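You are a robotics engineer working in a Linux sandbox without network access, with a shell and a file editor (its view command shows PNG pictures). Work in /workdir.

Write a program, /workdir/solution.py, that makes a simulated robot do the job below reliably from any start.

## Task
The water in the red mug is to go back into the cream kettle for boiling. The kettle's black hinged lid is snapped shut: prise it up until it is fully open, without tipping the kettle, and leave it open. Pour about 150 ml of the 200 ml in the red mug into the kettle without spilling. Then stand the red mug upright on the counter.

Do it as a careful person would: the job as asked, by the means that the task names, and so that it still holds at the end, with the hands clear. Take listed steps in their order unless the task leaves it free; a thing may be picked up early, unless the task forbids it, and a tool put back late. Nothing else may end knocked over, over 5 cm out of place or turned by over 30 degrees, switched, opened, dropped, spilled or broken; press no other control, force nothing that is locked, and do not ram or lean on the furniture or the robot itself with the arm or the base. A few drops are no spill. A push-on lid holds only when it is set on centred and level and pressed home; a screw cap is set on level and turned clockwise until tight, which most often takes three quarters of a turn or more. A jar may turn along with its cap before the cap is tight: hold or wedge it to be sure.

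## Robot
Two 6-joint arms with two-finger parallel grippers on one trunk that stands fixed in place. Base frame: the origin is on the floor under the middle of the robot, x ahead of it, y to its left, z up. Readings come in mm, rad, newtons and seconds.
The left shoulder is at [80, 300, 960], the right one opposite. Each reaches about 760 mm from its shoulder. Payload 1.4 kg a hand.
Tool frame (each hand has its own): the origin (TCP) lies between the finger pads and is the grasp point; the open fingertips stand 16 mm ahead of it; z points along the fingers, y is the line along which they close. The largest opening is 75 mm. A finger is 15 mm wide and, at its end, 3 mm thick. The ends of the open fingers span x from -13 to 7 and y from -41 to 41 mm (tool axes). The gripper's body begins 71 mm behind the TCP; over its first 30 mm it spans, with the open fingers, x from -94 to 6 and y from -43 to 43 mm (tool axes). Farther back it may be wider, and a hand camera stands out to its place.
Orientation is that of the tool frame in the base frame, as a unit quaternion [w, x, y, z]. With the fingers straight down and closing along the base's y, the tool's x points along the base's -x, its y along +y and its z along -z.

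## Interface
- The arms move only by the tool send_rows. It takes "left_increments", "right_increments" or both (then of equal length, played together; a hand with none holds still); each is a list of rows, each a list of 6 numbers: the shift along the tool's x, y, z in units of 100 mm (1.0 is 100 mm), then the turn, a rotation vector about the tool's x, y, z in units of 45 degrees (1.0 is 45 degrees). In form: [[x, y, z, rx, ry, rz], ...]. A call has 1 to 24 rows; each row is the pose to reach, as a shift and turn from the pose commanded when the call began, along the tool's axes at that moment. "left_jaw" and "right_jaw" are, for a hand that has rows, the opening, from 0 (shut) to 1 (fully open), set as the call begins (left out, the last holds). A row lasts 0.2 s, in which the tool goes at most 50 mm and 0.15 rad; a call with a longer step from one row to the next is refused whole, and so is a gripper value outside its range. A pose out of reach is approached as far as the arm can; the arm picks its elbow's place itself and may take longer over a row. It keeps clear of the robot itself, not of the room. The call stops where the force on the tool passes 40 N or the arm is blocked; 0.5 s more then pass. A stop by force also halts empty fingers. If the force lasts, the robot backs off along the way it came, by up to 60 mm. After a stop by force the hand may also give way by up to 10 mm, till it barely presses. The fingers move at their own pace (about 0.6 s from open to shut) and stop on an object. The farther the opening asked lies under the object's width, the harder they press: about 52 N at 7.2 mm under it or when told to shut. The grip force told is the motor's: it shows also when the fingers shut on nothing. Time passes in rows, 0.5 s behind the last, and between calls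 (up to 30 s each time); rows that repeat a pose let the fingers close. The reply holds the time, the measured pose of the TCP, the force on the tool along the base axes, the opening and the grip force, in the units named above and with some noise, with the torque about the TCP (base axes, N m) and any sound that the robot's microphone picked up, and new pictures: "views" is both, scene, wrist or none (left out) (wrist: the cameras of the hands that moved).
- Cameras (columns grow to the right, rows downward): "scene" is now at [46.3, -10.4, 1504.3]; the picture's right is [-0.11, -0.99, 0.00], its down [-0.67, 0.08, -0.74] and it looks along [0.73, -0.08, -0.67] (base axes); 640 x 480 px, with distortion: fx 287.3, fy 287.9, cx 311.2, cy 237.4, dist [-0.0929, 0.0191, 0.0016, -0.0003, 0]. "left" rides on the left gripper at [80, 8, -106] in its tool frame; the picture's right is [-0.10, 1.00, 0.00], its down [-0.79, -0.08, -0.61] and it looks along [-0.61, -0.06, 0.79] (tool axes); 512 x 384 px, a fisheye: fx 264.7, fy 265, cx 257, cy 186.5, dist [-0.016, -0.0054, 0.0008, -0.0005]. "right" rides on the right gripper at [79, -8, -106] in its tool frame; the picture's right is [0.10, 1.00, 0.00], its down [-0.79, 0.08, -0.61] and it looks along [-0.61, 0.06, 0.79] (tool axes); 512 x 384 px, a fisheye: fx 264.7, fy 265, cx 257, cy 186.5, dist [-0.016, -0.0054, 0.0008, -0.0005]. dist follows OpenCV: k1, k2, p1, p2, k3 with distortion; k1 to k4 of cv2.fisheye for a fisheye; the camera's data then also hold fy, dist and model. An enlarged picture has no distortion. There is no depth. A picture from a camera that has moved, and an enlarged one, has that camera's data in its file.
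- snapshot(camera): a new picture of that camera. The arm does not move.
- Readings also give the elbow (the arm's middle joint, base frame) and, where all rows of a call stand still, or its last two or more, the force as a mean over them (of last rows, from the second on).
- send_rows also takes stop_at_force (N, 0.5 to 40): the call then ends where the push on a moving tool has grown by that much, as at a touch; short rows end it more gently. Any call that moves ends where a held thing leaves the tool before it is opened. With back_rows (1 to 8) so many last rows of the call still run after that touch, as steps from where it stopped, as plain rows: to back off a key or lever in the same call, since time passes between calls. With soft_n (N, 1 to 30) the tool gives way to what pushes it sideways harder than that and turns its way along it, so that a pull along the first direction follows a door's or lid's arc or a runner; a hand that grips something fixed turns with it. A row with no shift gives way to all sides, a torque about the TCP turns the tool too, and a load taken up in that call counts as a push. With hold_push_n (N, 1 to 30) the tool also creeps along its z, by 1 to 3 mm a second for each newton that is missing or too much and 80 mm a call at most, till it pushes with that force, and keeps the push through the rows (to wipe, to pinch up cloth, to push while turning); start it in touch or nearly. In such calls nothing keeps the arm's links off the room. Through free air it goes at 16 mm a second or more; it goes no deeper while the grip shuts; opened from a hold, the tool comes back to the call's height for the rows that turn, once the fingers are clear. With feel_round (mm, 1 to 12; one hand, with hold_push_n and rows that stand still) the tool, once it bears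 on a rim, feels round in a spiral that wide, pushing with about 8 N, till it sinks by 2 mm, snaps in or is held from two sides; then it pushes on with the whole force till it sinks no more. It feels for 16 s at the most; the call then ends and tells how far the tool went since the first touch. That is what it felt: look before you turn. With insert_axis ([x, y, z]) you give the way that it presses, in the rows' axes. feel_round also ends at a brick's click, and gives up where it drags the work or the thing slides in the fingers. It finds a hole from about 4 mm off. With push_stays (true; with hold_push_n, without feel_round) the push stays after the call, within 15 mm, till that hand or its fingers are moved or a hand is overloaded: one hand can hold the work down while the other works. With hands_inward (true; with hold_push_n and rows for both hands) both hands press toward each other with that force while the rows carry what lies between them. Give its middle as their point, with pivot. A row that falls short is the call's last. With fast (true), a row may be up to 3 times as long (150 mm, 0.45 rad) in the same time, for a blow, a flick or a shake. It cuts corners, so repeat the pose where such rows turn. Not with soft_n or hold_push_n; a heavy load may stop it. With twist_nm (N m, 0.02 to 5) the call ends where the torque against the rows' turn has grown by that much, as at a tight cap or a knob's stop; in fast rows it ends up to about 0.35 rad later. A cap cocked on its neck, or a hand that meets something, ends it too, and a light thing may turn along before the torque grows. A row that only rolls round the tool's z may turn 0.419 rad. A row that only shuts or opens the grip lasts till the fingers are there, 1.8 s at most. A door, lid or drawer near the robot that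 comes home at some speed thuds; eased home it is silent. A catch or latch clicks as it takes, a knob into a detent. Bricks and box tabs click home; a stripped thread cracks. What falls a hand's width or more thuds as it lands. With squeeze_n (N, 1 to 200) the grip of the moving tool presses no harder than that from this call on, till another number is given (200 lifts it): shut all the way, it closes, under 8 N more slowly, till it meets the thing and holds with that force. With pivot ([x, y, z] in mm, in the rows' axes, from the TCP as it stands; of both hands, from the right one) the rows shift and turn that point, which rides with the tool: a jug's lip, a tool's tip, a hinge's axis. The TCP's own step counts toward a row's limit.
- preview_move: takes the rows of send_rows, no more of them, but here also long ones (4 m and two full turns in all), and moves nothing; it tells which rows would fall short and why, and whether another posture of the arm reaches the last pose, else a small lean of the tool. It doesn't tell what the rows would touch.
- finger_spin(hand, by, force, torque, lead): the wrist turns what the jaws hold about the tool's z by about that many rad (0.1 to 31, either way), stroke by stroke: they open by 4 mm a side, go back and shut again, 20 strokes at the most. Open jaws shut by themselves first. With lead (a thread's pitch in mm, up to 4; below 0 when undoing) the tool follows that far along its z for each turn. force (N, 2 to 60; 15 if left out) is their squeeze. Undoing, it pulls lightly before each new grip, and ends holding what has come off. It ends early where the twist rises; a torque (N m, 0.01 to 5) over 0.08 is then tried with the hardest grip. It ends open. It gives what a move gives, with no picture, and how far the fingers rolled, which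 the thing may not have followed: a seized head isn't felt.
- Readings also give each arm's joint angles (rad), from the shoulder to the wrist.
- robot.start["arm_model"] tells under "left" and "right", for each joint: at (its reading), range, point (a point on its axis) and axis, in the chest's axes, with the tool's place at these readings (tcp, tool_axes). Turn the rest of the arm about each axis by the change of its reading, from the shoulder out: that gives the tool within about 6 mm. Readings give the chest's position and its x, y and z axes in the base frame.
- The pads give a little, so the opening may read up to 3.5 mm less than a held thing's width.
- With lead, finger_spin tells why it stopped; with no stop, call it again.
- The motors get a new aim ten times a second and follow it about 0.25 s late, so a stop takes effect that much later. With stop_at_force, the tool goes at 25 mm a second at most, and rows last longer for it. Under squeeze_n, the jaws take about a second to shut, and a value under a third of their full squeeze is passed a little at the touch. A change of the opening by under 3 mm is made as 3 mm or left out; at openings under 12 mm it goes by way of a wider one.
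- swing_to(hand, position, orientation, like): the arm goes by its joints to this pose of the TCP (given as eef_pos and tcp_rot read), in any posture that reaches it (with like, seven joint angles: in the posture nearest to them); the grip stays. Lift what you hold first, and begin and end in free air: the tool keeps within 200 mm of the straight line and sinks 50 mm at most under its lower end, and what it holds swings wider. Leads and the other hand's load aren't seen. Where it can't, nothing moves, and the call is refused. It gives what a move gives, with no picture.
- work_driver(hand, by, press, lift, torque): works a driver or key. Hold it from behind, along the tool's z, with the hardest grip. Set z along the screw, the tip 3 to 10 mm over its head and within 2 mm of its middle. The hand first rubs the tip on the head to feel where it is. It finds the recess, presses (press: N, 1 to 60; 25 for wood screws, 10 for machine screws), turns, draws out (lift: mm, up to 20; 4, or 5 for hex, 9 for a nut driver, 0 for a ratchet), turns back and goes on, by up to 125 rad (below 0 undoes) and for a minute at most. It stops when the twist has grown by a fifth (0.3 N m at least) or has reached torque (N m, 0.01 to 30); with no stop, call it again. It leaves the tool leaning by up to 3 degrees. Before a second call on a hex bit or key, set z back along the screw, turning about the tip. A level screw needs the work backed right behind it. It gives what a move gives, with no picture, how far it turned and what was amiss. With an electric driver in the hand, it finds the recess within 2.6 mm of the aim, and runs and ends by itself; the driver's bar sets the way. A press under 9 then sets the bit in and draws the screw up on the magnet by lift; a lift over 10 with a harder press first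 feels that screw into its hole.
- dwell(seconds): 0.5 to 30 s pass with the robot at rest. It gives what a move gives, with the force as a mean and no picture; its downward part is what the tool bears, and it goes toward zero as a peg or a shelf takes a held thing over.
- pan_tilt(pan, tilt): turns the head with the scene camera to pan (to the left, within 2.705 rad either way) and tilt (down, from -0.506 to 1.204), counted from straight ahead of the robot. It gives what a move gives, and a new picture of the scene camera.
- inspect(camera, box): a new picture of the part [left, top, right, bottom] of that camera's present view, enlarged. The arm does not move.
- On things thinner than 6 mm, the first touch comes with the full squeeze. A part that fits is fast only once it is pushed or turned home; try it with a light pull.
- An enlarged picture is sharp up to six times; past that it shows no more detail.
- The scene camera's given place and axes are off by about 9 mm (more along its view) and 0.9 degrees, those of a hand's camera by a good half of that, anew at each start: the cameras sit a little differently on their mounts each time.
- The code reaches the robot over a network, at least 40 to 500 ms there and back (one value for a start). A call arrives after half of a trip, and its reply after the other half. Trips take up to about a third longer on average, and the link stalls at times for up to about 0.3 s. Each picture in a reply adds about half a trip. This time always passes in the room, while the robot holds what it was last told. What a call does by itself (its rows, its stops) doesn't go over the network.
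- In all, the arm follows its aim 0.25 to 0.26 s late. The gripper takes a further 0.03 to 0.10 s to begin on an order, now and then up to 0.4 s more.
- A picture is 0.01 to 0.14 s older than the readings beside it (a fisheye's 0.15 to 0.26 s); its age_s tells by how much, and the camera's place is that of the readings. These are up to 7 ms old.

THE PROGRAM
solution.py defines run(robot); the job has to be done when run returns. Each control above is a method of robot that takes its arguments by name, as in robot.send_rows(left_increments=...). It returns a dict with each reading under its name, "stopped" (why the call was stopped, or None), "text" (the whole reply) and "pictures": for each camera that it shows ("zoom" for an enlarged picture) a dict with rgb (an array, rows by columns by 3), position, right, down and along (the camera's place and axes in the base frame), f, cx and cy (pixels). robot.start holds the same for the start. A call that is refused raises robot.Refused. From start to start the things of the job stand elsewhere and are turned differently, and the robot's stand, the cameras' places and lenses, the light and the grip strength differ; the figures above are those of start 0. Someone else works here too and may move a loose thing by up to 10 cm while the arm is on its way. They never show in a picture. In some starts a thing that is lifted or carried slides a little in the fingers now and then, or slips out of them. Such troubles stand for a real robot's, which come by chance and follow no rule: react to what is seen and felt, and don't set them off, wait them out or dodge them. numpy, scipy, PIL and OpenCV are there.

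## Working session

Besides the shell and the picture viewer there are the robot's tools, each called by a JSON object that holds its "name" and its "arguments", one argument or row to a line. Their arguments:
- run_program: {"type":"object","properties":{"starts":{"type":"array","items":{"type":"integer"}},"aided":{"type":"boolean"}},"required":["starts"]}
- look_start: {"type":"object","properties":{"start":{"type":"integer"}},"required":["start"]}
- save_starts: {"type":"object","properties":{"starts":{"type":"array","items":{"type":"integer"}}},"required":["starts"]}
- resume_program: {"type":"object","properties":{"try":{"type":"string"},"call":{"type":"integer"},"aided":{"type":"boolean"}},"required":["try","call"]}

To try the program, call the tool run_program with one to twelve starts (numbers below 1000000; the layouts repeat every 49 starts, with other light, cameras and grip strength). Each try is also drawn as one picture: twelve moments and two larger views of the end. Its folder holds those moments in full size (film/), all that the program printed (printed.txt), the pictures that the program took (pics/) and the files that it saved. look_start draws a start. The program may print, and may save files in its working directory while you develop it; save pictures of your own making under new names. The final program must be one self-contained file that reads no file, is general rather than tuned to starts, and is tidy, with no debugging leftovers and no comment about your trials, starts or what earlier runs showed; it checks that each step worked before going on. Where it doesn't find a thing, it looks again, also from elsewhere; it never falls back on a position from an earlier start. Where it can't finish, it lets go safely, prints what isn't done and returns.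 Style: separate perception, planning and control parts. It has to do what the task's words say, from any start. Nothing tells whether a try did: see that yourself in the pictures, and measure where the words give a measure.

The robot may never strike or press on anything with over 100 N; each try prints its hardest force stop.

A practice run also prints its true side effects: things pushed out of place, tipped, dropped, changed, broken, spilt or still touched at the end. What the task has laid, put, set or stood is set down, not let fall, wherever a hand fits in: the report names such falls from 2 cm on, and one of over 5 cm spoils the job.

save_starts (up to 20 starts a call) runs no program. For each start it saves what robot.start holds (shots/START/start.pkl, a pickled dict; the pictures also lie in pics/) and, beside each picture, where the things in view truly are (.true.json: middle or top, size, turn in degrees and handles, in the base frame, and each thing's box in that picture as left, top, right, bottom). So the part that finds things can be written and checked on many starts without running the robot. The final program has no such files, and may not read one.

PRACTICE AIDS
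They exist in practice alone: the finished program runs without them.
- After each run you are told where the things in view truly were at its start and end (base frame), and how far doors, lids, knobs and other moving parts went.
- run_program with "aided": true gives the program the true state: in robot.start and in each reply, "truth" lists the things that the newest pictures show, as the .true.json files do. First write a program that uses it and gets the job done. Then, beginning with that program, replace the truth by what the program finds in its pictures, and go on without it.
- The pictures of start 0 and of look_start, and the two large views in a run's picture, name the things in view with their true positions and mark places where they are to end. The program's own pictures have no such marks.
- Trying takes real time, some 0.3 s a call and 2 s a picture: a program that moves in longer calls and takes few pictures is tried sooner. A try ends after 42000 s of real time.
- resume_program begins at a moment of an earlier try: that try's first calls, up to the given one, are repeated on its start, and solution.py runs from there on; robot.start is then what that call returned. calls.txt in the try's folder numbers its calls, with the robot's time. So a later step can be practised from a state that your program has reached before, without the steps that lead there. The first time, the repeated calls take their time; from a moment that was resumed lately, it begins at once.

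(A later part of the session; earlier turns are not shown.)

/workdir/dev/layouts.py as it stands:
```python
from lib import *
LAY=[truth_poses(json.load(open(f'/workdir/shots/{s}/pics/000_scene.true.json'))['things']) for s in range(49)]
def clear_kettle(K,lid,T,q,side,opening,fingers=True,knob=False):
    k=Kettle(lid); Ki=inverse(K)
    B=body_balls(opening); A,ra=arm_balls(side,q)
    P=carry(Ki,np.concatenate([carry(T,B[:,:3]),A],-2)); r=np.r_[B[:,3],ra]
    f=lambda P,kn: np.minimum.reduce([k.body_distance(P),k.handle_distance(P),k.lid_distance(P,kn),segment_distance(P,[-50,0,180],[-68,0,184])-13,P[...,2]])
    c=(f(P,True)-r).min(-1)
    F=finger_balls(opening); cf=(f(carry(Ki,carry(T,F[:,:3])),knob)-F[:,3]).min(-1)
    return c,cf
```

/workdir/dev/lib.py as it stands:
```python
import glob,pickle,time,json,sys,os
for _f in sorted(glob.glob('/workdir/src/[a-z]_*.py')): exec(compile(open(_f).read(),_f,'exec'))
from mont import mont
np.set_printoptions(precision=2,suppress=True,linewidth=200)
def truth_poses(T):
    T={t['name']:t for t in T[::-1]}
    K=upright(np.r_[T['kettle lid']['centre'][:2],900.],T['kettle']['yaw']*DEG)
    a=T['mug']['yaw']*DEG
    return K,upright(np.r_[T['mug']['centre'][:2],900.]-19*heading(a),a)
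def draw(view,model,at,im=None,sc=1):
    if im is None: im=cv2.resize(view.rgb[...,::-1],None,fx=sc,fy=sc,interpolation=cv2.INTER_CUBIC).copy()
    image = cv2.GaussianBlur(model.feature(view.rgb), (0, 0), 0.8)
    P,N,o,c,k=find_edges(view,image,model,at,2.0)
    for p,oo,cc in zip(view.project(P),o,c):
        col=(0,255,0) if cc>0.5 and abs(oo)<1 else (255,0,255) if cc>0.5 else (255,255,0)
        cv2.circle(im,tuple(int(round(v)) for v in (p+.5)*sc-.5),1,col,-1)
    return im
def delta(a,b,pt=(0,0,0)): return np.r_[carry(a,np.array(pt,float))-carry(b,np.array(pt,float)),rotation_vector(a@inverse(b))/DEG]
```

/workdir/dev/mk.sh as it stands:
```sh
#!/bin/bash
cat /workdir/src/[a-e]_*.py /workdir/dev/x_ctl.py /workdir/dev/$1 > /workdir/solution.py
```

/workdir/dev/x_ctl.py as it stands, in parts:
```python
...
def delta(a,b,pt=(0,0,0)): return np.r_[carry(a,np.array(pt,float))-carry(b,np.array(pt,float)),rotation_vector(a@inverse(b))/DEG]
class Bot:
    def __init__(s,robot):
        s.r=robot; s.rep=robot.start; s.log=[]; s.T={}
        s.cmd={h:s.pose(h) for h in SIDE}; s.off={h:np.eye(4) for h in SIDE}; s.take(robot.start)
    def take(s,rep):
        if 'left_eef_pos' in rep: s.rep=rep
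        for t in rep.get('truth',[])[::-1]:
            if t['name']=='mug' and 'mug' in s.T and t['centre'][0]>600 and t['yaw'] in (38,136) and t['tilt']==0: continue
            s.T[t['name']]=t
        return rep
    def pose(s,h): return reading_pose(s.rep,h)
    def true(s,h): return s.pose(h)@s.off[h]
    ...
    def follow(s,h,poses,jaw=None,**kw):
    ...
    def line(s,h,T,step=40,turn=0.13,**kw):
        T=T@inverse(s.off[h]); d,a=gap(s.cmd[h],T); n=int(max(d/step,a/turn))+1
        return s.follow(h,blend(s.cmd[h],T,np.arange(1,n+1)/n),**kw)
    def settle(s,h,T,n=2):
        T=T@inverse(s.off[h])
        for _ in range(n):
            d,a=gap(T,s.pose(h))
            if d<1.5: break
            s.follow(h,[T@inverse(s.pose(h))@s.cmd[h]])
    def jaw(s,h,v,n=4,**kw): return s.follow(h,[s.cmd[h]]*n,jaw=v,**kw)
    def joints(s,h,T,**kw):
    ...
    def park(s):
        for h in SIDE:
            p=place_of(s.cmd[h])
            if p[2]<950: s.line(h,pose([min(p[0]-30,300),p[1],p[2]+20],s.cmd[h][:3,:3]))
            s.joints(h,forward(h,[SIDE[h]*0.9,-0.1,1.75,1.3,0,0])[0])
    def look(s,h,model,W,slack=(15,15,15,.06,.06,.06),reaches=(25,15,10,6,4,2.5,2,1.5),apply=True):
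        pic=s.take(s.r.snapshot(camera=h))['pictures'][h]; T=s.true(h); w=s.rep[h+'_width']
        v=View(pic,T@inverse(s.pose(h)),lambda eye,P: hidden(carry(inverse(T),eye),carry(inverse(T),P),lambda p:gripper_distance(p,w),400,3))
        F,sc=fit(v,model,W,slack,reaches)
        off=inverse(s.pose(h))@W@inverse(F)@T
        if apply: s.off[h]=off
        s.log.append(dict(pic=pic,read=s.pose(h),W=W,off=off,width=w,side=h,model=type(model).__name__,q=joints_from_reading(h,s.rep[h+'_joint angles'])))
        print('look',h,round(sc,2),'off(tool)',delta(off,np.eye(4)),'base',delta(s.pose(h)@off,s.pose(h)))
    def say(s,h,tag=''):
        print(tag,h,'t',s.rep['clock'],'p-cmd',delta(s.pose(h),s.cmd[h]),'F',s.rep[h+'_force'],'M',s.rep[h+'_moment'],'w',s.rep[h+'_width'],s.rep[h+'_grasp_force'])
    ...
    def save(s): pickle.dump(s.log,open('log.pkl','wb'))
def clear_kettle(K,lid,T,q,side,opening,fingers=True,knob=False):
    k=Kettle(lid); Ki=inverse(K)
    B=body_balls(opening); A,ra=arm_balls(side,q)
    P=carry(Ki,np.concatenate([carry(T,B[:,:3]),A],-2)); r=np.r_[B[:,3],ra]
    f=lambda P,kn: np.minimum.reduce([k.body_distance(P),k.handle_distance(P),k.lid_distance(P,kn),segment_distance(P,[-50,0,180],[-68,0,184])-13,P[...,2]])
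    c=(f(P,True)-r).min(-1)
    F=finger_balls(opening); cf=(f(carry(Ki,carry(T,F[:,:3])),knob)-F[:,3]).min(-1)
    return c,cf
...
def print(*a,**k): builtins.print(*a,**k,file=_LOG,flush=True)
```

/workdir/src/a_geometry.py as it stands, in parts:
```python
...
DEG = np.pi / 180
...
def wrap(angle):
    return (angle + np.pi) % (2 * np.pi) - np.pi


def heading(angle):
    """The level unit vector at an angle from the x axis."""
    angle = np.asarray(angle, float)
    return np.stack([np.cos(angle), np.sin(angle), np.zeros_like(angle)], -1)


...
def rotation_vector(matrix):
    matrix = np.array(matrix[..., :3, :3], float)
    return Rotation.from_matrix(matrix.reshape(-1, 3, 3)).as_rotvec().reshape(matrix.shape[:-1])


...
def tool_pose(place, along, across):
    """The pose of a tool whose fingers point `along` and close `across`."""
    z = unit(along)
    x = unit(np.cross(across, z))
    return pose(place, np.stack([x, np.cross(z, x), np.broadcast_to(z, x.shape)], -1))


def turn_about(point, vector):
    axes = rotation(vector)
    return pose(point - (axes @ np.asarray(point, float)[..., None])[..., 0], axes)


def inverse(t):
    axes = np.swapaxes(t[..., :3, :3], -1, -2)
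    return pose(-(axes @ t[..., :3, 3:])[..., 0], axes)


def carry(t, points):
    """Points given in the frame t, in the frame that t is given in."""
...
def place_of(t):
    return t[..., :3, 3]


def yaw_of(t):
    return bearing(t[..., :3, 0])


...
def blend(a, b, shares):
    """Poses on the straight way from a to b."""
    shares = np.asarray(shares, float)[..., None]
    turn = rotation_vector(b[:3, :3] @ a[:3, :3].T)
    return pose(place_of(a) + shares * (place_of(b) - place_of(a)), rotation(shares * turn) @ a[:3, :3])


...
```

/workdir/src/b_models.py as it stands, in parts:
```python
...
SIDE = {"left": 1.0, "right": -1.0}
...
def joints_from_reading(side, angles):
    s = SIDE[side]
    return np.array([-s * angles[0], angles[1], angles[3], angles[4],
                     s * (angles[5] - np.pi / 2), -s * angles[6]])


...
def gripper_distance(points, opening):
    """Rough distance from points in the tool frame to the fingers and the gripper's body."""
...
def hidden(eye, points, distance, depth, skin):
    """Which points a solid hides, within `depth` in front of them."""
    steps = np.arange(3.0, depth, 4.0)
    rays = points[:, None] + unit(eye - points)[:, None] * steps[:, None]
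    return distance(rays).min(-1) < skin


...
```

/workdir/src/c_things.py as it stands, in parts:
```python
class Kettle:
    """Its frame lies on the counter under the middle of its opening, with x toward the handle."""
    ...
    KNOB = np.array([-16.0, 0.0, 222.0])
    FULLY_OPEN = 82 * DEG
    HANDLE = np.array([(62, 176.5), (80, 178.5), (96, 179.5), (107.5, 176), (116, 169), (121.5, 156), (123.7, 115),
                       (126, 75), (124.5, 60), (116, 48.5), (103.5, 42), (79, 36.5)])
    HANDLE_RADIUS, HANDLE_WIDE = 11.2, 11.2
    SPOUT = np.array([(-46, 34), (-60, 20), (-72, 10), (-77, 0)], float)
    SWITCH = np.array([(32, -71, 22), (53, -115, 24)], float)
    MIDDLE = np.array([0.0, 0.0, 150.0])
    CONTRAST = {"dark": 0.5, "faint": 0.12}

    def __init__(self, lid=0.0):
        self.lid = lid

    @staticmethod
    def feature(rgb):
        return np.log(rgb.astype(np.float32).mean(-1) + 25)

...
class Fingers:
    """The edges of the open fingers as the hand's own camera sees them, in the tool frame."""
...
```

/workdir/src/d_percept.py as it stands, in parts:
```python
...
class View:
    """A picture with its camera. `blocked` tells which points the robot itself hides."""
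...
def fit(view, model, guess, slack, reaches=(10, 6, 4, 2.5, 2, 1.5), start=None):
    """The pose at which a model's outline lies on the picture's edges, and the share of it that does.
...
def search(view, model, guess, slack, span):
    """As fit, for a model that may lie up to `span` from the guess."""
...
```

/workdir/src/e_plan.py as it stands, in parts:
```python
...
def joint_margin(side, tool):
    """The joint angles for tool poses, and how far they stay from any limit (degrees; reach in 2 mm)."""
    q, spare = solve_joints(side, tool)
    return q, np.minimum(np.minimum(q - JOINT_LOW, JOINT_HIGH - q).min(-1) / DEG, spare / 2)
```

View /workdir/out/a.png

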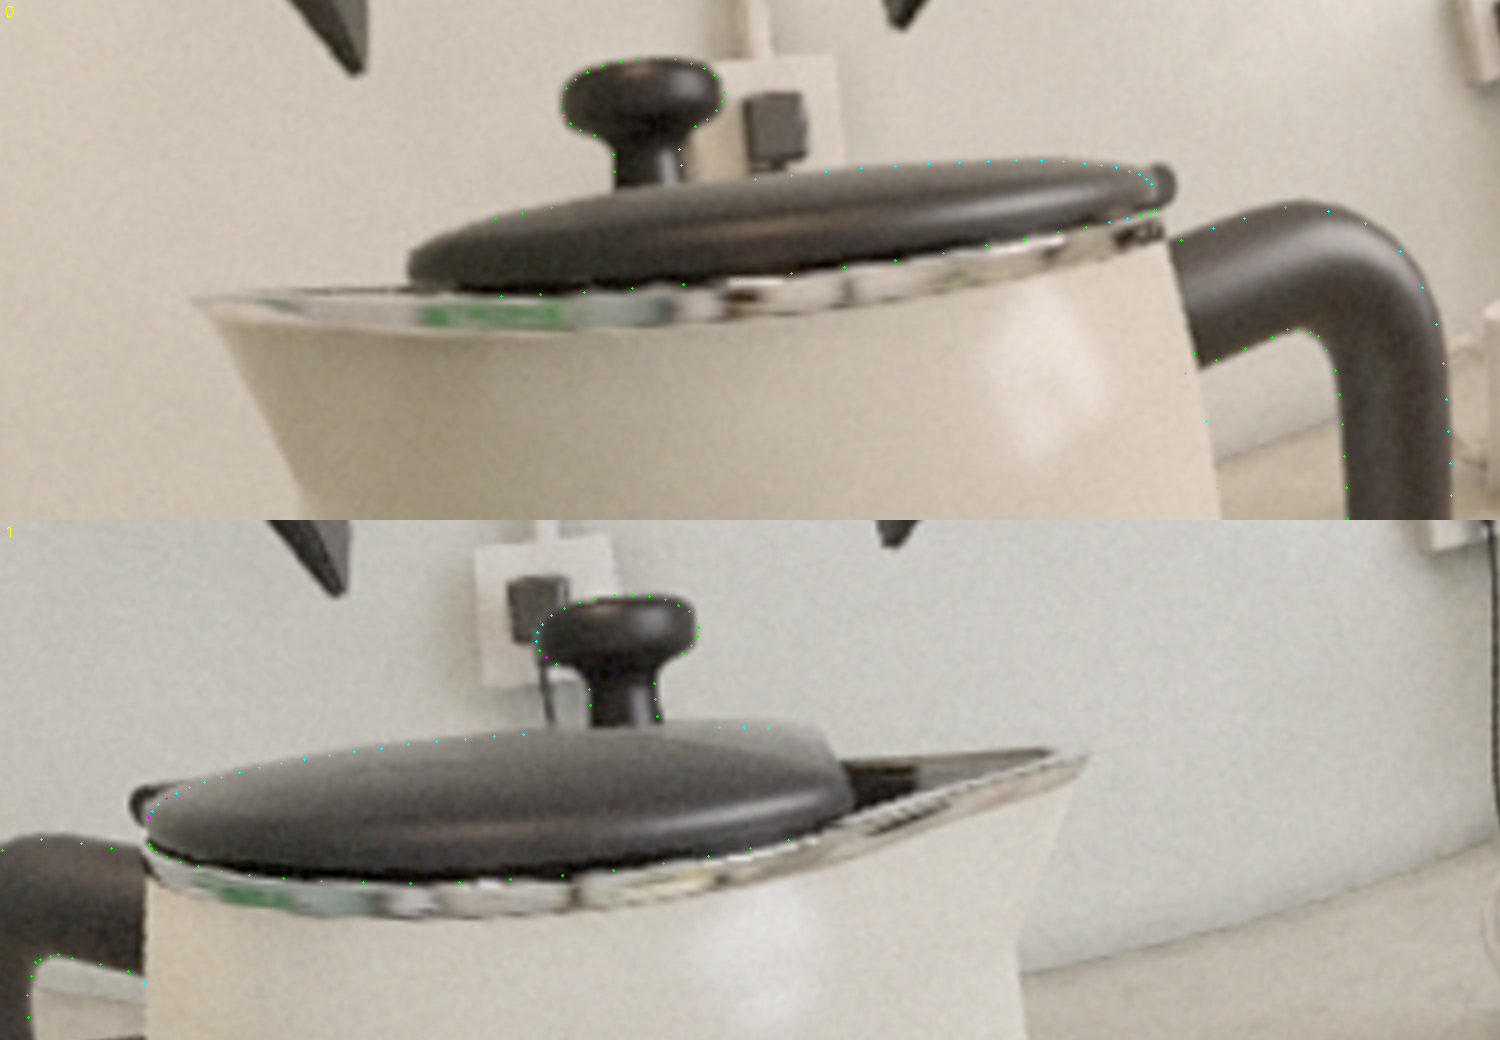

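```bash
cd /workdir; sed -i 's/CONTRAST = {"dark": 0.5, "faint": 0.12}/CONTRAST = {"dark": 0.35, "faint": 0.1}/' src/c_things.py
python3 - <<'E'
s=open('dev/x_ctl.py').read()
a=s.index("    def look("); b=s.index("    def say(")
s=s[:a]+'''    def look(s,h,model,W,slack=(25,25,25,.06,.06,.06),span=56,apply=True):
        s.follow(h,[s.cmd[h]],views='wrist'); pic=s.rep['pictures'][h]; T=s.true(h); w=s.rep[h+'_width']; R=s.pose(h)
        if h not in s.mount or s.mount[h][1]<0.9:
            s.mount[h]=fit(View(pic,inverse(R)),Fingers(w),np.eye(4),(5,5,5,.01,.01,.01),(10,6,4,2.5,1.5,1))
        v=View(pic,T@inverse(s.mount[h][0])@inverse(R),lambda eye,P: hidden(carry(inverse(T),eye),carry(inverse(T),P),lambda p:gripper_distance(p,w),400,3))
        F,sc=search(v,model,W,slack,span)
        off=inverse(R)@W@inverse(F)@T
        if apply and sc>0.4: s.off[h]=off
        s.log.append(dict(pic=pic,read=R,W=W,off=off,width=w,side=h,model=type(model).__name__,mount=s.mount[h][0],sc=sc,q=joints_from_reading(h,s.rep[h+'_joint angles'])))
        print('look',h,round(sc,2),'off(tool)',delta(off,np.eye(4)),'base',delta(R@off,R))
'''+s[b:]
s=s.replace("s.log=[];","s.log=[]; s.mount={};")
s=s.replace("def settle(s,h,T,n=2):","def settle(s,h,T,n=3):")
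open('dev/x_ctl.py','w').write(s)
E
cat > dev/e2.py <<'E'
def twist_grasp(K,side):
    az,pit=[a.ravel() for a in np.meshgrid(np.arange(0,360,5)*DEG,np.arange(15,50,5)*DEG,indexing='ij')]
    along=heading(az)*np.cos(pit)[:,None]-np.sin(pit)[:,None]*Z
    G=tool_pose(Kettle.KNOB,along,heading(az+np.pi/2))@pose((0,0,0))
    q,sc=joint_margin(side,K@G@pose((0,0,-70))); sc=sc+3
    for a in (0,15):
        T=K@turn_about(Kettle.KNOB,a*DEG*Y)@G; q,m=joint_margin(side,T); c,cf=clear_kettle(K,0,T,q,side,25)
        sc=np.minimum.reduce([sc,m,c])
    val=np.minimum(sc,8)*10-np.abs(np.abs(wrap(az))/DEG-90)*0.5-pit/DEG
    i=np.argmax(val); print('grasp',az[i]/DEG,pit[i]/DEG,sc[i]); return G[i]
def run(robot):
    b=Bot(robot); h='left'; b.park()
    b.scn=b.take(robot.pan_tilt(pan=0.0,tilt=0.85))['pictures']['scene']
    K=b.K(); G=K@twist_grasp(K,h)
    b.joints(h,pose([0,0,25])@G@pose([0,0,-110])); b.look(h,Kettle(),K)
    K=b.K(); G=K@twist_grasp(K,h)
    for back,up in ((70,10),(30,5)):
        P=pose([0,0,up])@G@pose([0,0,-back]); b.line(h,P); b.settle(h,P); b.look(h,Kettle(),K,span=20)
    b.line(h,G,step=10); b.settle(h,G); b.look(h,Kettle(),K,span=12); b.settle(h,G)
    b.jaw(h,0,n=5); b.say(h); print('err',delta(b.true(h),G)); b.look(h,Kettle(),K,span=12,apply=False)
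    C=b.cmd[h]@b.off[h]; a=0; ax=K[:3,1]; M0=np.array(b.rep[h+'_moment']); F0=np.array(b.rep[h+'_force']); T0=b.pose(h); out=[]
    def st():
        k=b.T['kettle']; dM=np.array(b.rep[h+'_moment'])-M0; dF=(np.array(b.rep[h+'_force'])-F0)@K[:3,:3]
        print(a,'lid',b.T['kettle lid']['now'],'tilt',k['tilt'],k['foot_top_z'][0],'slid',place_of(inverse(K)@b.K())[:2],'M',round(dM@ax,2),'F',dF,'hand',round(rotation_vector(b.pose(h)@inverse(T0))@ax/DEG,1),'w',b.rep[h+'_width'])
        out.append((-dM@ax,k['tilt']))
    while a<36:
        a+=2
        b.follow(h,[turn_about(carry(K,Kettle.KNOB+(10,0,0)),a*DEG*ax)@C@inverse(b.off[h])]); st()
        if b.T['kettle']['tilt']>4 or b.T['kettle lid']['now']>3: break
    builtins.print('lid',b.T['kettle lid']['now'],'a',a,'max',np.max(out,0).round(2).tolist(),'grip',b.rep[h+'_grasp_force'],b.rep[h+'_width'])
    b.follow(h,[C@inverse(b.off[h])]*2 if a<8 else blend(b.cmd[h],C@inverse(b.off[h]),np.linspace(.2,1,5))); b.jaw(h,0.6); b.line(h,G@pose([0,0,-70]))
    b.save()
E
dev/mk.sh e2.py
```

```text
(no output)
```

{"name": "run_program", "arguments": {
  "starts": [3,41,6,29,45,1,5,9],
  "aided": true
}}

```text
start 3: the program ran to its end; ended at 52 s after 44 calls; force stops 0; side effects: none; picture: runs/013_start3/film.png
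truly, at the start (base frame, mm): kettle lid middle [464.0, 148.0, 1099.0], turned to -0.0 degrees (shut 0.0, open 82.0); mug middle [426.0, -161.0, 947.0], turned 92.0 degrees; kettle middle [465.0, 176.0, 998.0], turned 88.0 degrees; tea counter top [510.0, 50.0, 900.0], turned -90.0 degrees; kettle switch middle [562.0, 197.0, 922.0], turned to -0.0 degrees (shut 0.0, open 14.0); sponge middle [450.0, 580.0, 916.0]; mug middle [630.0, 100.0, 947.0], turned 136.0 degrees
truly, at the end (base frame, mm): kettle lid middle [459.0, 148.0, 1099.0], turned to -0.0 degrees (shut 0.0, open 82.0); mug middle [426.0, -161.0, 947.0], turned 92.0 degrees; kettle middle [460.0, 176.0, 998.0], turned 88.0 degrees; tea counter top [510.0, 50.0, 900.0], turned -90.0 degrees; mug middle [630.0, 100.0, 947.0], turned 136.0 degrees
truly, parts that move: kettle lid turns from 0 (shut) to 82 (open) degrees: -0 at the start, -0 to 0.1 on the way, -0 at the end; kettle switch turns from 0 (shut) to 14 (open) degrees: -0 at the start, -0 to -0 on the way, -0 at the end
lid 0.0 a 36 max [0.88, 2.0] grip 59.5 19.3

start 41: the program crashed; ended at 12 s after 9 calls; force stops 0; side effects: none; picture: runs/013_start41/film.png
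truly, at the start (base frame, mm): kettle lid middle [562.0, 184.0, 1099.0], turned to -0.0 degrees (shut 0.0, open 82.0); mug middle [643.0, -117.0, 947.0], turned 103.0 degrees; kettle middle [535.0, 176.0, 998.0], turned -162.0 degrees; tea counter top [610.0, 0.0, 900.0], turned -90.0 degrees; kettle switch middle [482.0, 261.0, 922.0], turned to -0.0 degrees (shut 0.0, open 14.0); sponge middle [550.0, 530.0, 916.0]; left tea cupboard door middle [445.0, 395.0, 477.0], turned to 0.0 degrees (shut 0.0, open 100.0)
truly, at the end (base frame, mm): kettle lid middle [562.0, 184.0, 1099.0], turned to -0.0 degrees (shut 0.0, open 82.0); mug middle [643.0, -117.0, 947.0], turned 103.0 degrees; kettle middle [535.0, 176.0, 998.0], turned -162.0 degrees; tea counter top [610.0, 0.0, 900.0], turned -90.0 degrees; kettle switch middle [482.0, 261.0, 922.0], turned to -0.0 degrees (shut 0.0, open 14.0); sponge middle [550.0, 530.0, 916.0]; kettle base middle [850.0, 368.0, 911.0], turned -90.0 degrees; mug middle [800.0, 131.0, 947.0], turned 136.0 degrees
truly, parts that move: kettle lid turns from 0 (shut) to 82 (open) degrees: -0 at the start, -0 to -0 on the way, -0 at the end; kettle switch turns from 0 (shut) to 14 (open) degrees: -0 at the start, -0 to -0 on the way, -0 at the end; left tea cupboard door turns from 0 (shut) to 100 (open) degrees: 0 at the start, 0 to 0 on the way, 0 at the end
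Traceback (most recent call last):
  File "solution.py", line 738, in run
    P=pose([0,0,up])@G@pose([0,0,-back]); b.line(h,P); b.settle(h,P); b.look(h,Kettle(),K,span=20)
                                                       ~~~~~~~~^^^^^
  File "solution.py", line 670, in settle
    s.follow(h,[T@inverse(s.pose(h))@s.cmd[h]])
    ~~~~~~~~^^^^^^^^^^^^^^^^^^^^^^^^^^^^^^^^^^^
  File "solution.py", line 656, in follow
    s.take(s.r.send_rows(**a,**kw)); s.cmd[h]=part[-1]
           ~~~~~~~~~~~~~^^^^^^^^^^
Refused: row 1 steps farther than a row can; nothing moved

start 6: the program ran to its end; ended at 50 s after 46 calls; force stops 0; side effects: none; picture: runs/013_start6/film.png
truly, at the start (base frame, mm): kettle lid middle [498.0, 212.0, 1099.0], turned to -0.0 degrees (shut 0.0, open 82.0); mug middle [507.0, -141.0, 947.0], turned -66.0 degrees; kettle middle [499.0, 184.0, 998.0], turned -87.0 degrees; tea counter top [560.0, 50.0, 900.0], turned -90.0 degrees; kettle switch middle [404.0, 154.0, 922.0], turned to -0.0 degrees (shut 0.0, open 14.0); sponge middle [500.0, 580.0, 916.0]; mug middle [687.0, -220.0, 947.0], turned 38.0 degrees; parts carton middle [548.0, -294.0, 533.0], turned -93.0 degrees; mug middle [687.0, 100.0, 947.0], turned 136.0 degrees; left tea cupboard door middle [395.0, 445.0, 477.0], turned to 0.0 degrees (shut 0.0, open 100.0)
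truly, at the end (base frame, mm): kettle lid middle [495.0, 210.0, 1099.0], turned to -0.0 degrees (shut 0.0, open 82.0); mug middle [507.0, -141.0, 947.0], turned -66.0 degrees; kettle middle [497.0, 182.0, 998.0], turned -84.0 degrees; tea counter top [560.0, 50.0, 900.0], turned -90.0 degrees; kettle switch middle [404.0, 147.0, 922.0], turned to 0.0 degrees (shut 0.0, open 14.0); mug middle [687.0, 100.0, 947.0], turned 136.0 degrees
truly, parts that move: kettle lid turns from 0 (shut) to 82 (open) degrees: -0 at the start, -0 to 0.2 on the way, -0 at the end; kettle switch turns from 0 (shut) to 14 (open) degrees: -0 at the start, -0 to -0 on the way, 0 at the end; left tea cupboard door turns from 0 (shut) to 100 (open) degrees: 0 at the start, 0 to 0 on the way, 0 at the end
lid 0.1 a 36 max [0.46, 1.0] grip 53.8 19.8

start 29: the program ran to its end; ended at 49 s after 32 calls; force stops 0; side effects: none; picture: runs/013_start29/film.png
truly, at the start (base frame, mm): kettle lid middle [531.0, 119.0, 1099.0], turned to -0.0 degrees (shut 0.0, open 82.0); mug middle [385.0, -111.0, 947.0], turned -87.0 degrees; kettle middle [507.0, 105.0, 998.0], turned -149.0 degrees; tea counter top [510.0, 50.0, 900.0], turned -90.0 degrees; kettle switch middle [437.0, 175.0, 922.0], turned to -0.0 degrees (shut 0.0, open 14.0); sponge middle [450.0, 580.0, 916.0]
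truly, at the end (base frame, mm): kettle lid middle [533.0, 120.0, 1102.0], turned to 2.9 degrees (shut 0.0, open 82.0); mug middle [385.0, -111.0, 947.0], turned -87.0 degrees; kettle middle [509.0, 106.0, 998.0], turned -149.0 degrees; tea counter top [510.0, 50.0, 900.0], turned -90.0 degrees; kettle switch middle [438.0, 176.0, 922.0], turned to 0.0 degrees (shut 0.0, open 14.0); mug middle [731.0, 100.0, 947.0], turned 136.0 degrees; kettle base plug middle [913.0, 230.0, 1160.0], turned -90.0 degrees; kettle base middle [750.0, 418.0, 911.0], turned -90.0 degrees; kettle base cord middle [885.0, 252.0, 973.0]
truly, parts that move: kettle lid turns from 0 (shut) to 82 (open) degrees: -0 at the start, -0 to 6.4 on the way, 2.9 at the end; kettle switch turns from 0 (shut) to 14 (open) degrees: -0 at the start, -0 to -0 on the way, 0 at the end
lid 6.4 a 12 max [0.78, 2.0] grip 58.6 21.3

start 45: the program ran to its end; ended at 51 s after 46 calls; force stops 0; side effects: none; picture: runs/013_start45/film.png
truly, at the start (base frame, mm): kettle lid middle [538.0, 119.0, 1099.0], turned to -0.0 degrees (shut 0.0, open 82.0); mug middle [594.0, -216.0, 947.0], turned -10.0 degrees; kettle middle [537.0, 91.0, 998.0], turned -89.0 degrees; tea counter top [560.0, -150.0, 900.0], turned -90.0 degrees; sponge middle [500.0, 380.0, 916.0]; kettle switch middle [441.0, 65.0, 922.0], turned to -0.0 degrees (shut 0.0, open 14.0); left tea cupboard door middle [395.0, 245.0, 477.0], turned to 0.0 degrees (shut 0.0, open 100.0); middle tea cupboard door middle [395.0, -230.0, 477.0], turned to 0.0 degrees (shut 0.0, open 100.0); mug middle [750.0, -303.0, 947.0], turned 38.0 degrees
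truly, at the end (base frame, mm): kettle lid middle [531.0, 122.0, 1099.0], turned to -0.0 degrees (shut 0.0, open 82.0); mug middle [594.0, -216.0, 947.0], turned -10.0 degrees; kettle middle [530.0, 94.0, 998.0], turned -92.0 degrees; tea counter top [560.0, -150.0, 900.0], turned -90.0 degrees; kettle switch middle [432.0, 74.0, 922.0], turned to 0.0 degrees (shut 0.0, open 14.0); sponge middle [500.0, 380.0, 916.0]; mug middle [750.0, 17.0, 947.0], turned 136.0 degrees; kettle base middle [800.0, 218.0, 911.0], turned -90.0 degrees
truly, parts that move: kettle lid turns from 0 (shut) to 82 (open) degrees: -0 at the start, -0 to 0.1 on the way, -0 at the end; kettle switch turns from 0 (shut) to 14 (open) degrees: -0 at the start, -0 to -0 on the way, 0 at the end; left tea cupboard door turns from 0 (shut) to 100 (open) degrees: 0 at the start, 0 to 0 on the way, 0 at the end; middle tea cupboard door turns from 0 (shut) to 100 (open) degrees: 0 at the start, 0 to 0 on the way, 0 at the end
lid -0.0 a 36 max [0.67, 1.0] grip 53.3 17.3

start 1: the program crashed; ended at 12 s after 7 calls; force stops 0; side effects: none; picture: runs/013_start1/film.png
truly, at the start (base frame, mm): kettle lid middle [446.0, 49.0, 1099.0], turned to -0.0 degrees (shut 0.0, open 82.0); mug middle [415.0, -198.0, 947.0], turned -146.0 degrees; kettle middle [435.0, 74.0, 998.0], turned 115.0 degrees; tea counter top [510.0, 0.0, 900.0], turned -90.0 degrees; kettle switch middle [511.0, 138.0, 922.0], turned to -0.0 degrees (shut 0.0, open 14.0); sponge middle [450.0, 530.0, 916.0]; mug middle [649.0, 50.0, 947.0], turned 136.0 degrees; mug middle [649.0, -270.0, 947.0], turned 38.0 degrees
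truly, at the end (base frame, mm): kettle lid middle [446.0, 49.0, 1099.0], turned to -0.0 degrees (shut 0.0, open 82.0); mug middle [415.0, -198.0, 947.0], turned -146.0 degrees; kettle middle [435.0, 74.0, 998.0], turned 115.0 degrees; sponge middle [450.0, 530.0, 916.0]; kettle switch middle [511.0, 138.0, 922.0], turned to -0.0 degrees (shut 0.0, open 14.0); kettle base middle [750.0, 368.0, 911.0], turned -90.0 degrees; mug middle [649.0, 50.0, 947.0], turned 136.0 degrees
truly, parts that move: kettle lid turns from 0 (shut) to 82 (open) degrees: -0 at the start, -0 to -0 on the way, -0 at the end; kettle switch turns from 0 (shut) to 14 (open) degrees: -0 at the start, -0 to -0 on the way, -0 at the end
Traceback (most recent call last):
  File "solution.py", line 738, in run
    P=pose([0,0,up])@G@pose([0,0,-back]); b.line(h,P); b.settle(h,P); b.look(h,Kettle(),K,span=20)
                                                       ~~~~~~~~^^^^^
  File "solution.py", line 670, in settle
    s.follow(h,[T@inverse(s.pose(h))@s.cmd[h]])
    ~~~~~~~~^^^^^^^^^^^^^^^^^^^^^^^^^^^^^^^^^^^
  File "solution.py", line 656, in follow
    s.take(s.r.send_rows(**a,**kw)); s.cmd[h]=part[-1]
           ~~~~~~~~~~~~~^^^^^^^^^^
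Refused: row 1 steps farther than a row can; nothing moved

start 5: the program ran to its end; ended at 45 s after 39 calls; force stops 0; side effects: none; picture: runs/013_start5/film.png
truly, at the start (base frame, mm): kettle lid middle [401.0, 175.0, 1099.0], turned to -0.0 degrees (shut 0.0, open 82.0); mug middle [433.0, -167.0, 947.0], turned -172.0 degrees; kettle middle [400.0, 147.0, 998.0], turned -89.0 degrees; tea counter top [510.0, 50.0, 900.0], turned -90.0 degrees; sponge middle [450.0, 580.0, 916.0]; kettle switch middle [304.0, 121.0, 922.0], turned to -0.0 degrees (shut 0.0, open 14.0)
truly, at the end (base frame, mm): kettle lid middle [395.0, 178.0, 1099.0], turned to -0.0 degrees (shut 0.0, open 82.0); mug middle [433.0, -167.0, 947.0], turned -172.0 degrees; kettle middle [395.0, 150.0, 998.0], turned -90.0 degrees; tea counter top [510.0, 50.0, 900.0], turned -90.0 degrees; kettle switch middle [298.0, 127.0, 922.0], turned to 0.0 degrees (shut 0.0, open 14.0); mug middle [623.0, 100.0, 947.0], turned 136.0 degrees
truly, parts that move: kettle lid turns from 0 (shut) to 82 (open) degrees: -0 at the start, -0 to 0.1 on the way, -0 at the end; kettle switch turns from 0 (shut) to 14 (open) degrees: -0 at the start, -0 to -0 on the way, 0 at the end
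lid -0.0 a 36 max [0.36, 0.0] grip 49.9 19.0

start 9: the program ran to its end; ended at 51 s after 48 calls; force stops 0; side effects: none; picture: runs/013_start9/film.png
truly, at the start (base frame, mm): kettle lid middle [545.0, -31.0, 1099.0], turned to -0.0 degrees (shut 0.0, open 82.0); mug middle [578.0, -229.0, 947.0], turned 115.0 degrees; kettle middle [552.0, -3.0, 998.0], turned 77.0 degrees; tea counter top [610.0, 0.0, 900.0], turned -90.0 degrees; sponge middle [550.0, 530.0, 916.0]; left tea cupboard door middle [445.0, 395.0, 477.0], turned to 0.0 degrees (shut 0.0, open 100.0); mug middle [739.0, -270.0, 947.0], turned 38.0 degrees; mug middle [739.0, 50.0, 947.0], turned 136.0 degrees
truly, at the end (base frame, mm): kettle lid middle [543.0, -32.0, 1099.0], turned to -0.0 degrees (shut 0.0, open 82.0); mug middle [578.0, -229.0, 947.0], turned 115.0 degrees; kettle middle [550.0, -4.0, 998.0], turned 77.0 degrees; mug middle [739.0, -270.0, 947.0], turned 38.0 degrees
truly, parts that move: kettle lid turns from 0 (shut) to 82 (open) degrees: -0 at the start, -0 to 0.1 on the way, -0 at the end; left tea cupboard door turns from 0 (shut) to 100 (open) degrees: 0 at the start, 0 to 0 on the way, 0 at the end
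lid 0.0 a 36 max [0.81, 1.0] grip 52.3 19.2
```

```bash
cd /workdir; for s in 3 45 29; do echo == $s; grep -v '^q ' runs/013_start$s/trace.txt | cut -c1-150 | awk 'NR<10||NR%2==0'; done; cat runs/013_start41/trace.txt runs/013_start1/trace.txt
```

```text
== 3
grasp 270.0 14.999999999999998 25.621380415947
look left 0.83 off(tool) [ -0.    3.  -18.    1.3  -1.4  -1.6] base [-17.2   3.7   4.8  -2.   -1.3  -0.9]
grasp 270.0 14.999999999999998 25.621380415947
look left 0.9 off(tool) [  1.3  -0.2 -14.6   0.6  -1.9  -1.6] base [-14.4  -0.1   3.   -1.7  -1.9  -0.2]
look left 0.89 off(tool) [ -0.3  -2.8 -11.7  -0.4  -2.1  -1.8] base [-11.2  -2.6   3.6  -1.7  -2.1   0.9]
look left 0.77 off(tool) [-0.7 -2.4 -9.9 -0.6 -2.2 -1.6] base [-9.4 -2.   3.5 -1.4 -2.2  1. ]
 left t 29.6 p-cmd [ 2.3 -1.  -0.8  0.1  0.1 -0.1] F [2.5, -1.5, 1.3] M [0.05, 0.01, 0.08] w 22.1 59.6
err [-0.6  0.4  0.5 -0.2 -0.1 -0.1]
look left 0.84 off(tool) [-3.   2.1 -4.6 -1.  -1.1 -2.4] base [-3.4  2.2  4.2 -2.1 -1.   1.6]
2 lid 0.1 tilt 0 900.0 slid [1. 0.] M -0.32 F [-2.4 -1.6  1.6] hand 0.3 w 22.1
6 lid 0.1 tilt 1 899.0 slid [2.  1.6] M -0.85 F [ 1.   1.6 -1.2] hand 1.4 w 22.1
10 lid 0.1 tilt 2 897.0 slid [4.  1.1] M -0.87 F [ 0.7 -1.6  2. ] hand 4.3 w 22.1
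14 lid 0.1 tilt 0 899.0 slid [1.  1.5] M -0.63 F [-1.6 -2.5  1.8] hand 9.7 w 21.6
18 lid 0.1 tilt 0 900.0 slid [0.9 2.5] M -0.71 F [ 0.   1.9 -0.7] hand 13.7 w 21.3
22 lid 0.1 tilt 0 900.0 slid [0.9 3. ] M -0.4 F [ 0.8  0.8 -1.2] hand 19.0 w 20.7
26 lid 0.1 tilt 0 900.0 slid [0.9 3. ] M -0.64 F [-0.9 -1.   3.4] hand 22.2 w 20.7
30 lid 0.0 tilt 0 900.0 slid [0.9 3. ] M -0.2 F [-0.  -2.   3.2] hand 27.8 w 20.2
34 lid 0.0 tilt 0 900.0 slid [0.9 3. ] M -0.06 F [-0.4 -1.   2.3] hand 32.7 w 19.6
== 45
grasp 90.0 14.999999999999998 25.621380415946923
look left 0.83 off(tool) [  3.2  -5.  -17.9  -1.2  -0.1   2.6] base [-18.   -5.3   1.7   2.9  -0.1   0.5]
grasp 90.0 14.999999999999998 25.621380415946923
look left 0.89 off(tool) [  3.1  -1.  -13.7  -0.   -0.6   2.6] base [-14.   -1.1   0.7   2.5  -0.6  -0.6]
look left 0.89 off(tool) [  1.9   0.5 -10.1   0.5  -0.7   2.4] base [-10.3   0.2   0.8   2.2  -0.7  -1.1]
look left 0.77 off(tool) [ 3.2  0.8 -8.7  0.8 -1.1  2. ] base [-9.3  0.4 -0.8  1.8 -1.  -1.2]
 left t 29.9 p-cmd [ 1.   0.5 -9.   0.2  1.1 -0.1] F [-0.4, 0.3, 1.7] M [-0.1, -0.09, -0.03] w 21.8 53.8
err [-1.6  0.  -0.6 -0.   0.2 -0.1]
look left 0.79 off(tool) [ 3.   1.  -7.6  0.9 -1.   2.3] base [-8.1  0.7 -0.8  2.  -1.  -1.5]
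2 lid 0.1 tilt 0 900.0 slid [0. 0.] M -0.29 F [-1.1 -1.2  1.6] hand 0.1 w 21.8
6 lid 0.1 tilt 1 899.0 slid [ 1. -0.] M -0.67 F [-1.9 -5.2  0. ] hand 2.2 w 21.8
10 lid 0.1 tilt 0 900.0 slid [ 0.  -0.5] M -0.47 F [-3.2 -4.1 -4.6] hand 7.5 w 21.6
14 lid 0.0 tilt 0 900.0 slid [-1.  -1.5] M -0.2 F [-1.8 -3.7 -4.2] hand 12.8 w 21.1
18 lid 0.1 tilt 0 900.0 slid [-0.  -1.5] M -0.52 F [-2.1 -4.1 -4.8] hand 15.1 w 21.1
22 lid 0.1 tilt 1 899.0 slid [-0.  -1.5] M -0.55 F [-3.  -3.6 -3.2] hand 19.3 w 20.9
26 lid 0.1 tilt 0 900.0 slid [-0.  -1.5] M -0.41 F [-3.3 -4.3 -2.2] hand 24.3 w 20.4
30 lid 0.1 tilt 0 900.0 slid [-0.  -1.5] M -0.35 F [-3.6 -4.4 -3. ] hand 28.3 w 19.7
34 lid -0.0 tilt 0 900.0 slid [-0.  -2.5] M 0.43 F [-0.8 -1.1 -1.7] hand 34.2 w 18.7
   TEXT ['stopped in row 5 (left hand): the held thing left the tool; the commanded pose is now the measured one']
== 29
grasp 90.0 14.999999999999998 25.621380415946945
look left 0.62 off(tool) [  0.4  -8.7 -25.2  -0.7  -2.5  -1.9] base [-20.1  16.3   6.4  -3.    0.1   1.2]
grasp 90.0 14.999999999999998 25.621380415946945
look left 0.69 off(tool) [  1.4  -3.1 -18.3   0.8  -2.6  -2.2] base [-11.7  13.9   4.1  -3.4   0.8  -0.2]
look left 0.73 off(tool) [  1.   -2.9 -16.1   1.3  -2.4  -2.4] base [-10.7  11.8   3.8  -3.4   1.1  -0.6]
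look left 0.73 off(tool) [  1.5  -1.3 -15.2   1.6  -2.6  -2.8] base [-9.2 12.   2.9 -3.8  1.3 -0.8]
 left t 34.9 p-cmd [ 2.5  0.6 -3.5 -0.2  0.3 -0. ] F [2.0, 1.9, 0.8] M [-0.07, 0.0, -0.11] w 21.7 57.9
err [ 0.5 -0.4 -4.1  0.2  0.3  0.3]
look left 0.68 off(tool) [-2.7 -7.3 -9.6  2.4 -2.7 -1. ] base [-10.8   3.    5.1  -3.1   0.   -2.1]
2 lid 0.1 tilt 0 900.0 slid [0. 0.] M -0.43 F [-4.8  3.7  4.3] hand 0.6 w 21.7
6 lid 0.1 tilt 0 900.0 slid [ 0.9 -1.5] M -0.62 F [-3.9  3.5  3.8] hand 2.8 w 21.3
10 lid 0.1 tilt 2 898.0 slid [ 4.  -2.2] M -0.78 F [-5.2  3.6  6.5] hand 5.0 w 21.3
   TEXT ["left hand out of reach, approached as far as the arm can: row 1 (row 1: the arm can't take that pose from this posture; short by 0.0 mm and 
q [ 51.6  -5.7 100.3  74.5  -0.    0. ] 140.16049872529965
q [-51.6  -5.7 100.3  74.5   0.   -0. ] 140.16049872529965
grasp 95.0 14.999999999999998 11.764068070613234
q [ 16.7  46.4  13.8  97.5 -73.7  66.8] -19.2077306038492
   TEXT ['left hand out of reach, approached as far as the arm can: row 12 (row 12: joint 4 at its end (1 is at the shoulder); short by 25.0 mm and 0.14 rad)']
look left 0.76 off(tool) [-1.1 -5.3 -9.4 -2.1 -0.2  1.4] base [-6.9  0.4  8.3  2.1 -1.2  0.7]
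grasp 95.0 14.999999999999998 11.764068070613234
q [ 51.6  -5.7 100.3  74.5  -0.    0. ] 140.16049872529965
q [-51.6  -5.7 100.3  74.5   0.   -0. ] 140.16049872529965
grasp 265.0 14.999999999999998 18.529469245437934
q [-66.5  35.2  29.9 102.1  74.6 -76.7] 5.104486139550261
   TEXT ['left hand out of reach, approached as far as the arm can: row 11 (row 11: joint 4 at its end (1 is at the shoulder); short by 25.0 mm and 0.052 rad)']
look left 0.0 off(tool) [ 0.  0.  0.  0. -0.  0.] base [0. 0. 0. 0. 0. 0.]
grasp 265.0 14.999999999999998 18.529469245437934
```

```bash
cd /workdir; cat > dev/s2.py <<'E'
from layouts import *
def prise_poses(e=36*DEG):
    be,sw,sg=[a.ravel() for a in np.meshgrid(np.arange(-70,71,5)*DEG,np.arange(-30,31,10)*DEG,(1,-1),indexing='ij')]
    u=np.array([np.cos(e),0,np.sin(e)]); v=np.array([np.sin(e),0,-np.cos(e)])
    al=np.cos(be)[:,None]*v+np.sin(be)[:,None]*Y
    G=tool_pose((-47,0,203),al,sg[:,None]*u)@pose((3,0,-10))
    return turn_about(Kettle.KNOB,sw[:,None]*Z)@G,be,sw,sg
G,be,sw,sg=prise_poses()
for s,(K,M) in enumerate(LAY):
    out=[]
    for side in SIDE:
        T=K@G; q,m=joint_margin(side,T); m=np.minimum(m,joint_margin(side,T@pose((0,0,-40)))[1]+2)
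        c,cf=clear_kettle(K,0,T,q,side,40); sc=np.minimum(m,c)
        ok=sc>5
        if ok.any():
            i=np.argmin(np.where(ok,np.abs(be)+2*np.abs(sw),9)); out.append(f'{side} beta {be[i]/DEG:4.0f} sw {sw[i]/DEG:4.0f} sg {sg[i]:2d} m {sc[i]:3.0f} roll {q[i,5]/DEG:4.0f}')
        else: out.append(f'{side} none {sc.max():4.0f}'.ljust(44))
    print(s,place_of(K)[:2],round(yaw_of(K)/DEG),*out,sep='\t')
E
dev/r s2
```

```text
0	[580. 157.]	127	left beta  -70 sw  -20 sg  1 m  11 roll    8	right beta  -70 sw  -10 sg  1 m   9 roll   36
1	[446.  49.]	115	left beta  -65 sw  -20 sg  1 m   7 roll  -14	right beta  -35 sw    0 sg  1 m  12 roll   23
2	[541. 171.]	120	left beta  -70 sw  -10 sg  1 m  21 roll    3	right beta  -65 sw    0 sg  1 m  10 roll   36
3	[464. 148.]	88	left beta  -50 sw    0 sg  1 m  14 roll   -9	right beta  -35 sw    0 sg  1 m   9 roll   55
4	[541. 279.]	-78	left beta   30 sw    0 sg -1 m   8 roll  -16	right none  -33                             
5	[401. 175.]	-89	left beta   25 sw    0 sg -1 m  11 roll  -13	right beta   70 sw   30 sg -1 m   9 roll  -18
6	[498. 212.]	-87	left beta   30 sw    0 sg -1 m  14 roll  -14	right none  -18                             
7	[551. 188.]	-2	left beta    0 sw    0 sg  1 m  18 roll   72	right beta   65 sw    0 sg -1 m   9 roll  -50
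8	[544. 208.]	121	left beta  -65 sw  -10 sg  1 m  14 roll   -2	right beta  -70 sw    0 sg  1 m   7 roll   37
9	[545. -31.]	77	left beta  -70 sw    0 sg  1 m  13 roll   19	right beta  -25 sw    0 sg  1 m   8 roll   44
10	[516. 146.]	-56	left beta   10 sw    0 sg -1 m  12 roll  -46	right beta   70 sw    0 sg -1 m   8 roll  -26
11	[542. 172.]	100	left beta  -60 sw    0 sg  1 m  14 roll   -0	right beta  -60 sw    0 sg  1 m  11 roll   45
12	[493.  74.]	55	left beta  -35 sw    0 sg  1 m   8 roll   12	right beta    0 sw    0 sg -1 m   9 roll -101
13	[565.  78.]	103	left beta  -70 sw  -10 sg  1 m  17 roll   14	right beta  -50 sw    0 sg  1 m   8 roll   37
14	[576.  90.]	54	left beta  -40 sw    0 sg  1 m   6 roll   24	right beta  -40 sw   10 sg -1 m   7 roll -106
15	[535. 145.]	7	left beta    0 sw    0 sg  1 m   7 roll   56	right beta   50 sw    0 sg -1 m   8 roll  -59
16	[581.  45.]	95	left beta  -70 sw  -10 sg  1 m  15 roll   19	right beta  -50 sw    0 sg  1 m  13 roll   41
17	[544. 193.]	83	left beta  -45 sw    0 sg  1 m  10 roll    6	right beta  -65 sw    0 sg  1 m   5 roll   56
18	[525. 163.]	-173	left beta   70 sw   30 sg -1 m  21 roll   -0	right none  -19                             
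19	[598. 156.]	134	left beta  -70 sw  -30 sg  1 m  10 roll   13	right beta  -70 sw  -30 sg  1 m   6 roll   41
20	[581.  94.]	143	left none  -25                              	right beta  -70 sw  -10 sg  1 m   6 roll   28
21	[547. 150.]	80	left beta  -50 sw    0 sg  1 m  16 roll    9	right beta  -55 sw    0 sg  1 m   8 roll   58
22	[556. 123.]	90	left beta  -60 sw    0 sg  1 m  14 roll    7	right beta  -50 sw    0 sg  1 m   8 roll   49
23	[597. 210.]	178	left none  -26                              	right none  -36                             
24	[569. 244.]	-175	left none  -22                              	right none  -38                             
25	[609. 172.]	-101	left beta   50 sw    0 sg -1 m  10 roll  -20	right none  -40                             
26	[499. 187.]	-96	left beta   35 sw    0 sg -1 m  18 roll  -12	right none  -22                             
27	[551.  63.]	101	left beta  -65 sw  -10 sg  1 m   6 roll    7	right beta  -45 sw    0 sg  1 m   8 roll   37
28	[464. 196.]	-77	left beta   20 sw    0 sg -1 m   9 roll  -21	right beta   70 sw   30 sg -1 m   8 roll  -27
29	[531. 119.]	-149	left beta   70 sw    0 sg -1 m  11 roll    2	right none  -46                             
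30	[564. 144.]	98	left beta  -65 sw    0 sg  1 m  16 roll    8	right beta  -55 sw    0 sg  1 m   5 roll   45
31	[536. 295.]	-132	left beta   70 sw    0 sg -1 m   9 roll   10	right none -107                             
32	[559. 178.]	69	left beta  -40 sw    0 sg  1 m  12 roll   17	right beta  -70 sw   10 sg  1 m   7 roll   56
33	[526. 219.]	-128	left beta   60 sw    0 sg -1 m  14 roll    7	right none  -79                             
34	[589. 116.]	-79	left beta   35 sw    0 sg -1 m  12 roll  -37	right beta   70 sw   30 sg -1 m   5 roll  -32
35	[554. 135.]	82	left beta  -50 sw    0 sg  1 m   7 roll    6	right beta  -50 sw    0 sg  1 m   6 roll   56
36	[512.  57.]	19	left beta  -20 sw    0 sg  1 m  12 roll   42	right beta    0 sw    0 sg  1 m   6 roll  107
37	[566. 143.]	33	left beta  -25 sw    0 sg  1 m  14 roll   41	right beta   70 sw  -20 sg -1 m   7 roll  -63
38	[507. 163.]	-73	left beta   20 sw    0 sg -1 m  13 roll  -31	right beta   70 sw   20 sg -1 m   5 roll  -27
39	[597. 110.]	-48	left beta   15 sw    0 sg  1 m   6 roll  112	right beta   70 sw    0 sg -1 m   9 roll  -33
40	[539. 282.]	102	left beta  -50 sw    0 sg  1 m  13 roll    0	right none  -10                             
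41	[562. 184.]	-162	left beta   70 sw   20 sg -1 m   5 roll    2	right none  -51                             
42	[505. 152.]	56	left beta  -30 sw    0 sg  1 m  13 roll   17	right beta  -25 sw   20 sg -1 m   6 roll -111
43	[519. 122.]	135	left beta  -70 sw  -30 sg  1 m  20 roll    2	right beta  -65 sw    0 sg  1 m  14 roll   27
44	[569. 167.]	2	left beta    0 sw    0 sg  1 m  11 roll   66	right beta   65 sw    0 sg -1 m   7 roll  -54
45	[538. 119.]	-89	left beta   30 sw    0 sg -1 m   9 roll  -25	right beta   70 sw   30 sg -1 m   6 roll  -26
46	[581.  12.]	68	left beta  -60 sw    0 sg  1 m   8 roll   20	right beta  -35 sw    0 sg  1 m   8 roll   57
47	[604. 123.]	90	left beta  -65 sw    0 sg  1 m  12 roll   16	right beta  -60 sw    0 sg  1 m   6 roll   47
48	[541. 193.]	-153	left beta   70 sw   10 sg -1 m   8 roll    6	right none  -55                             
```

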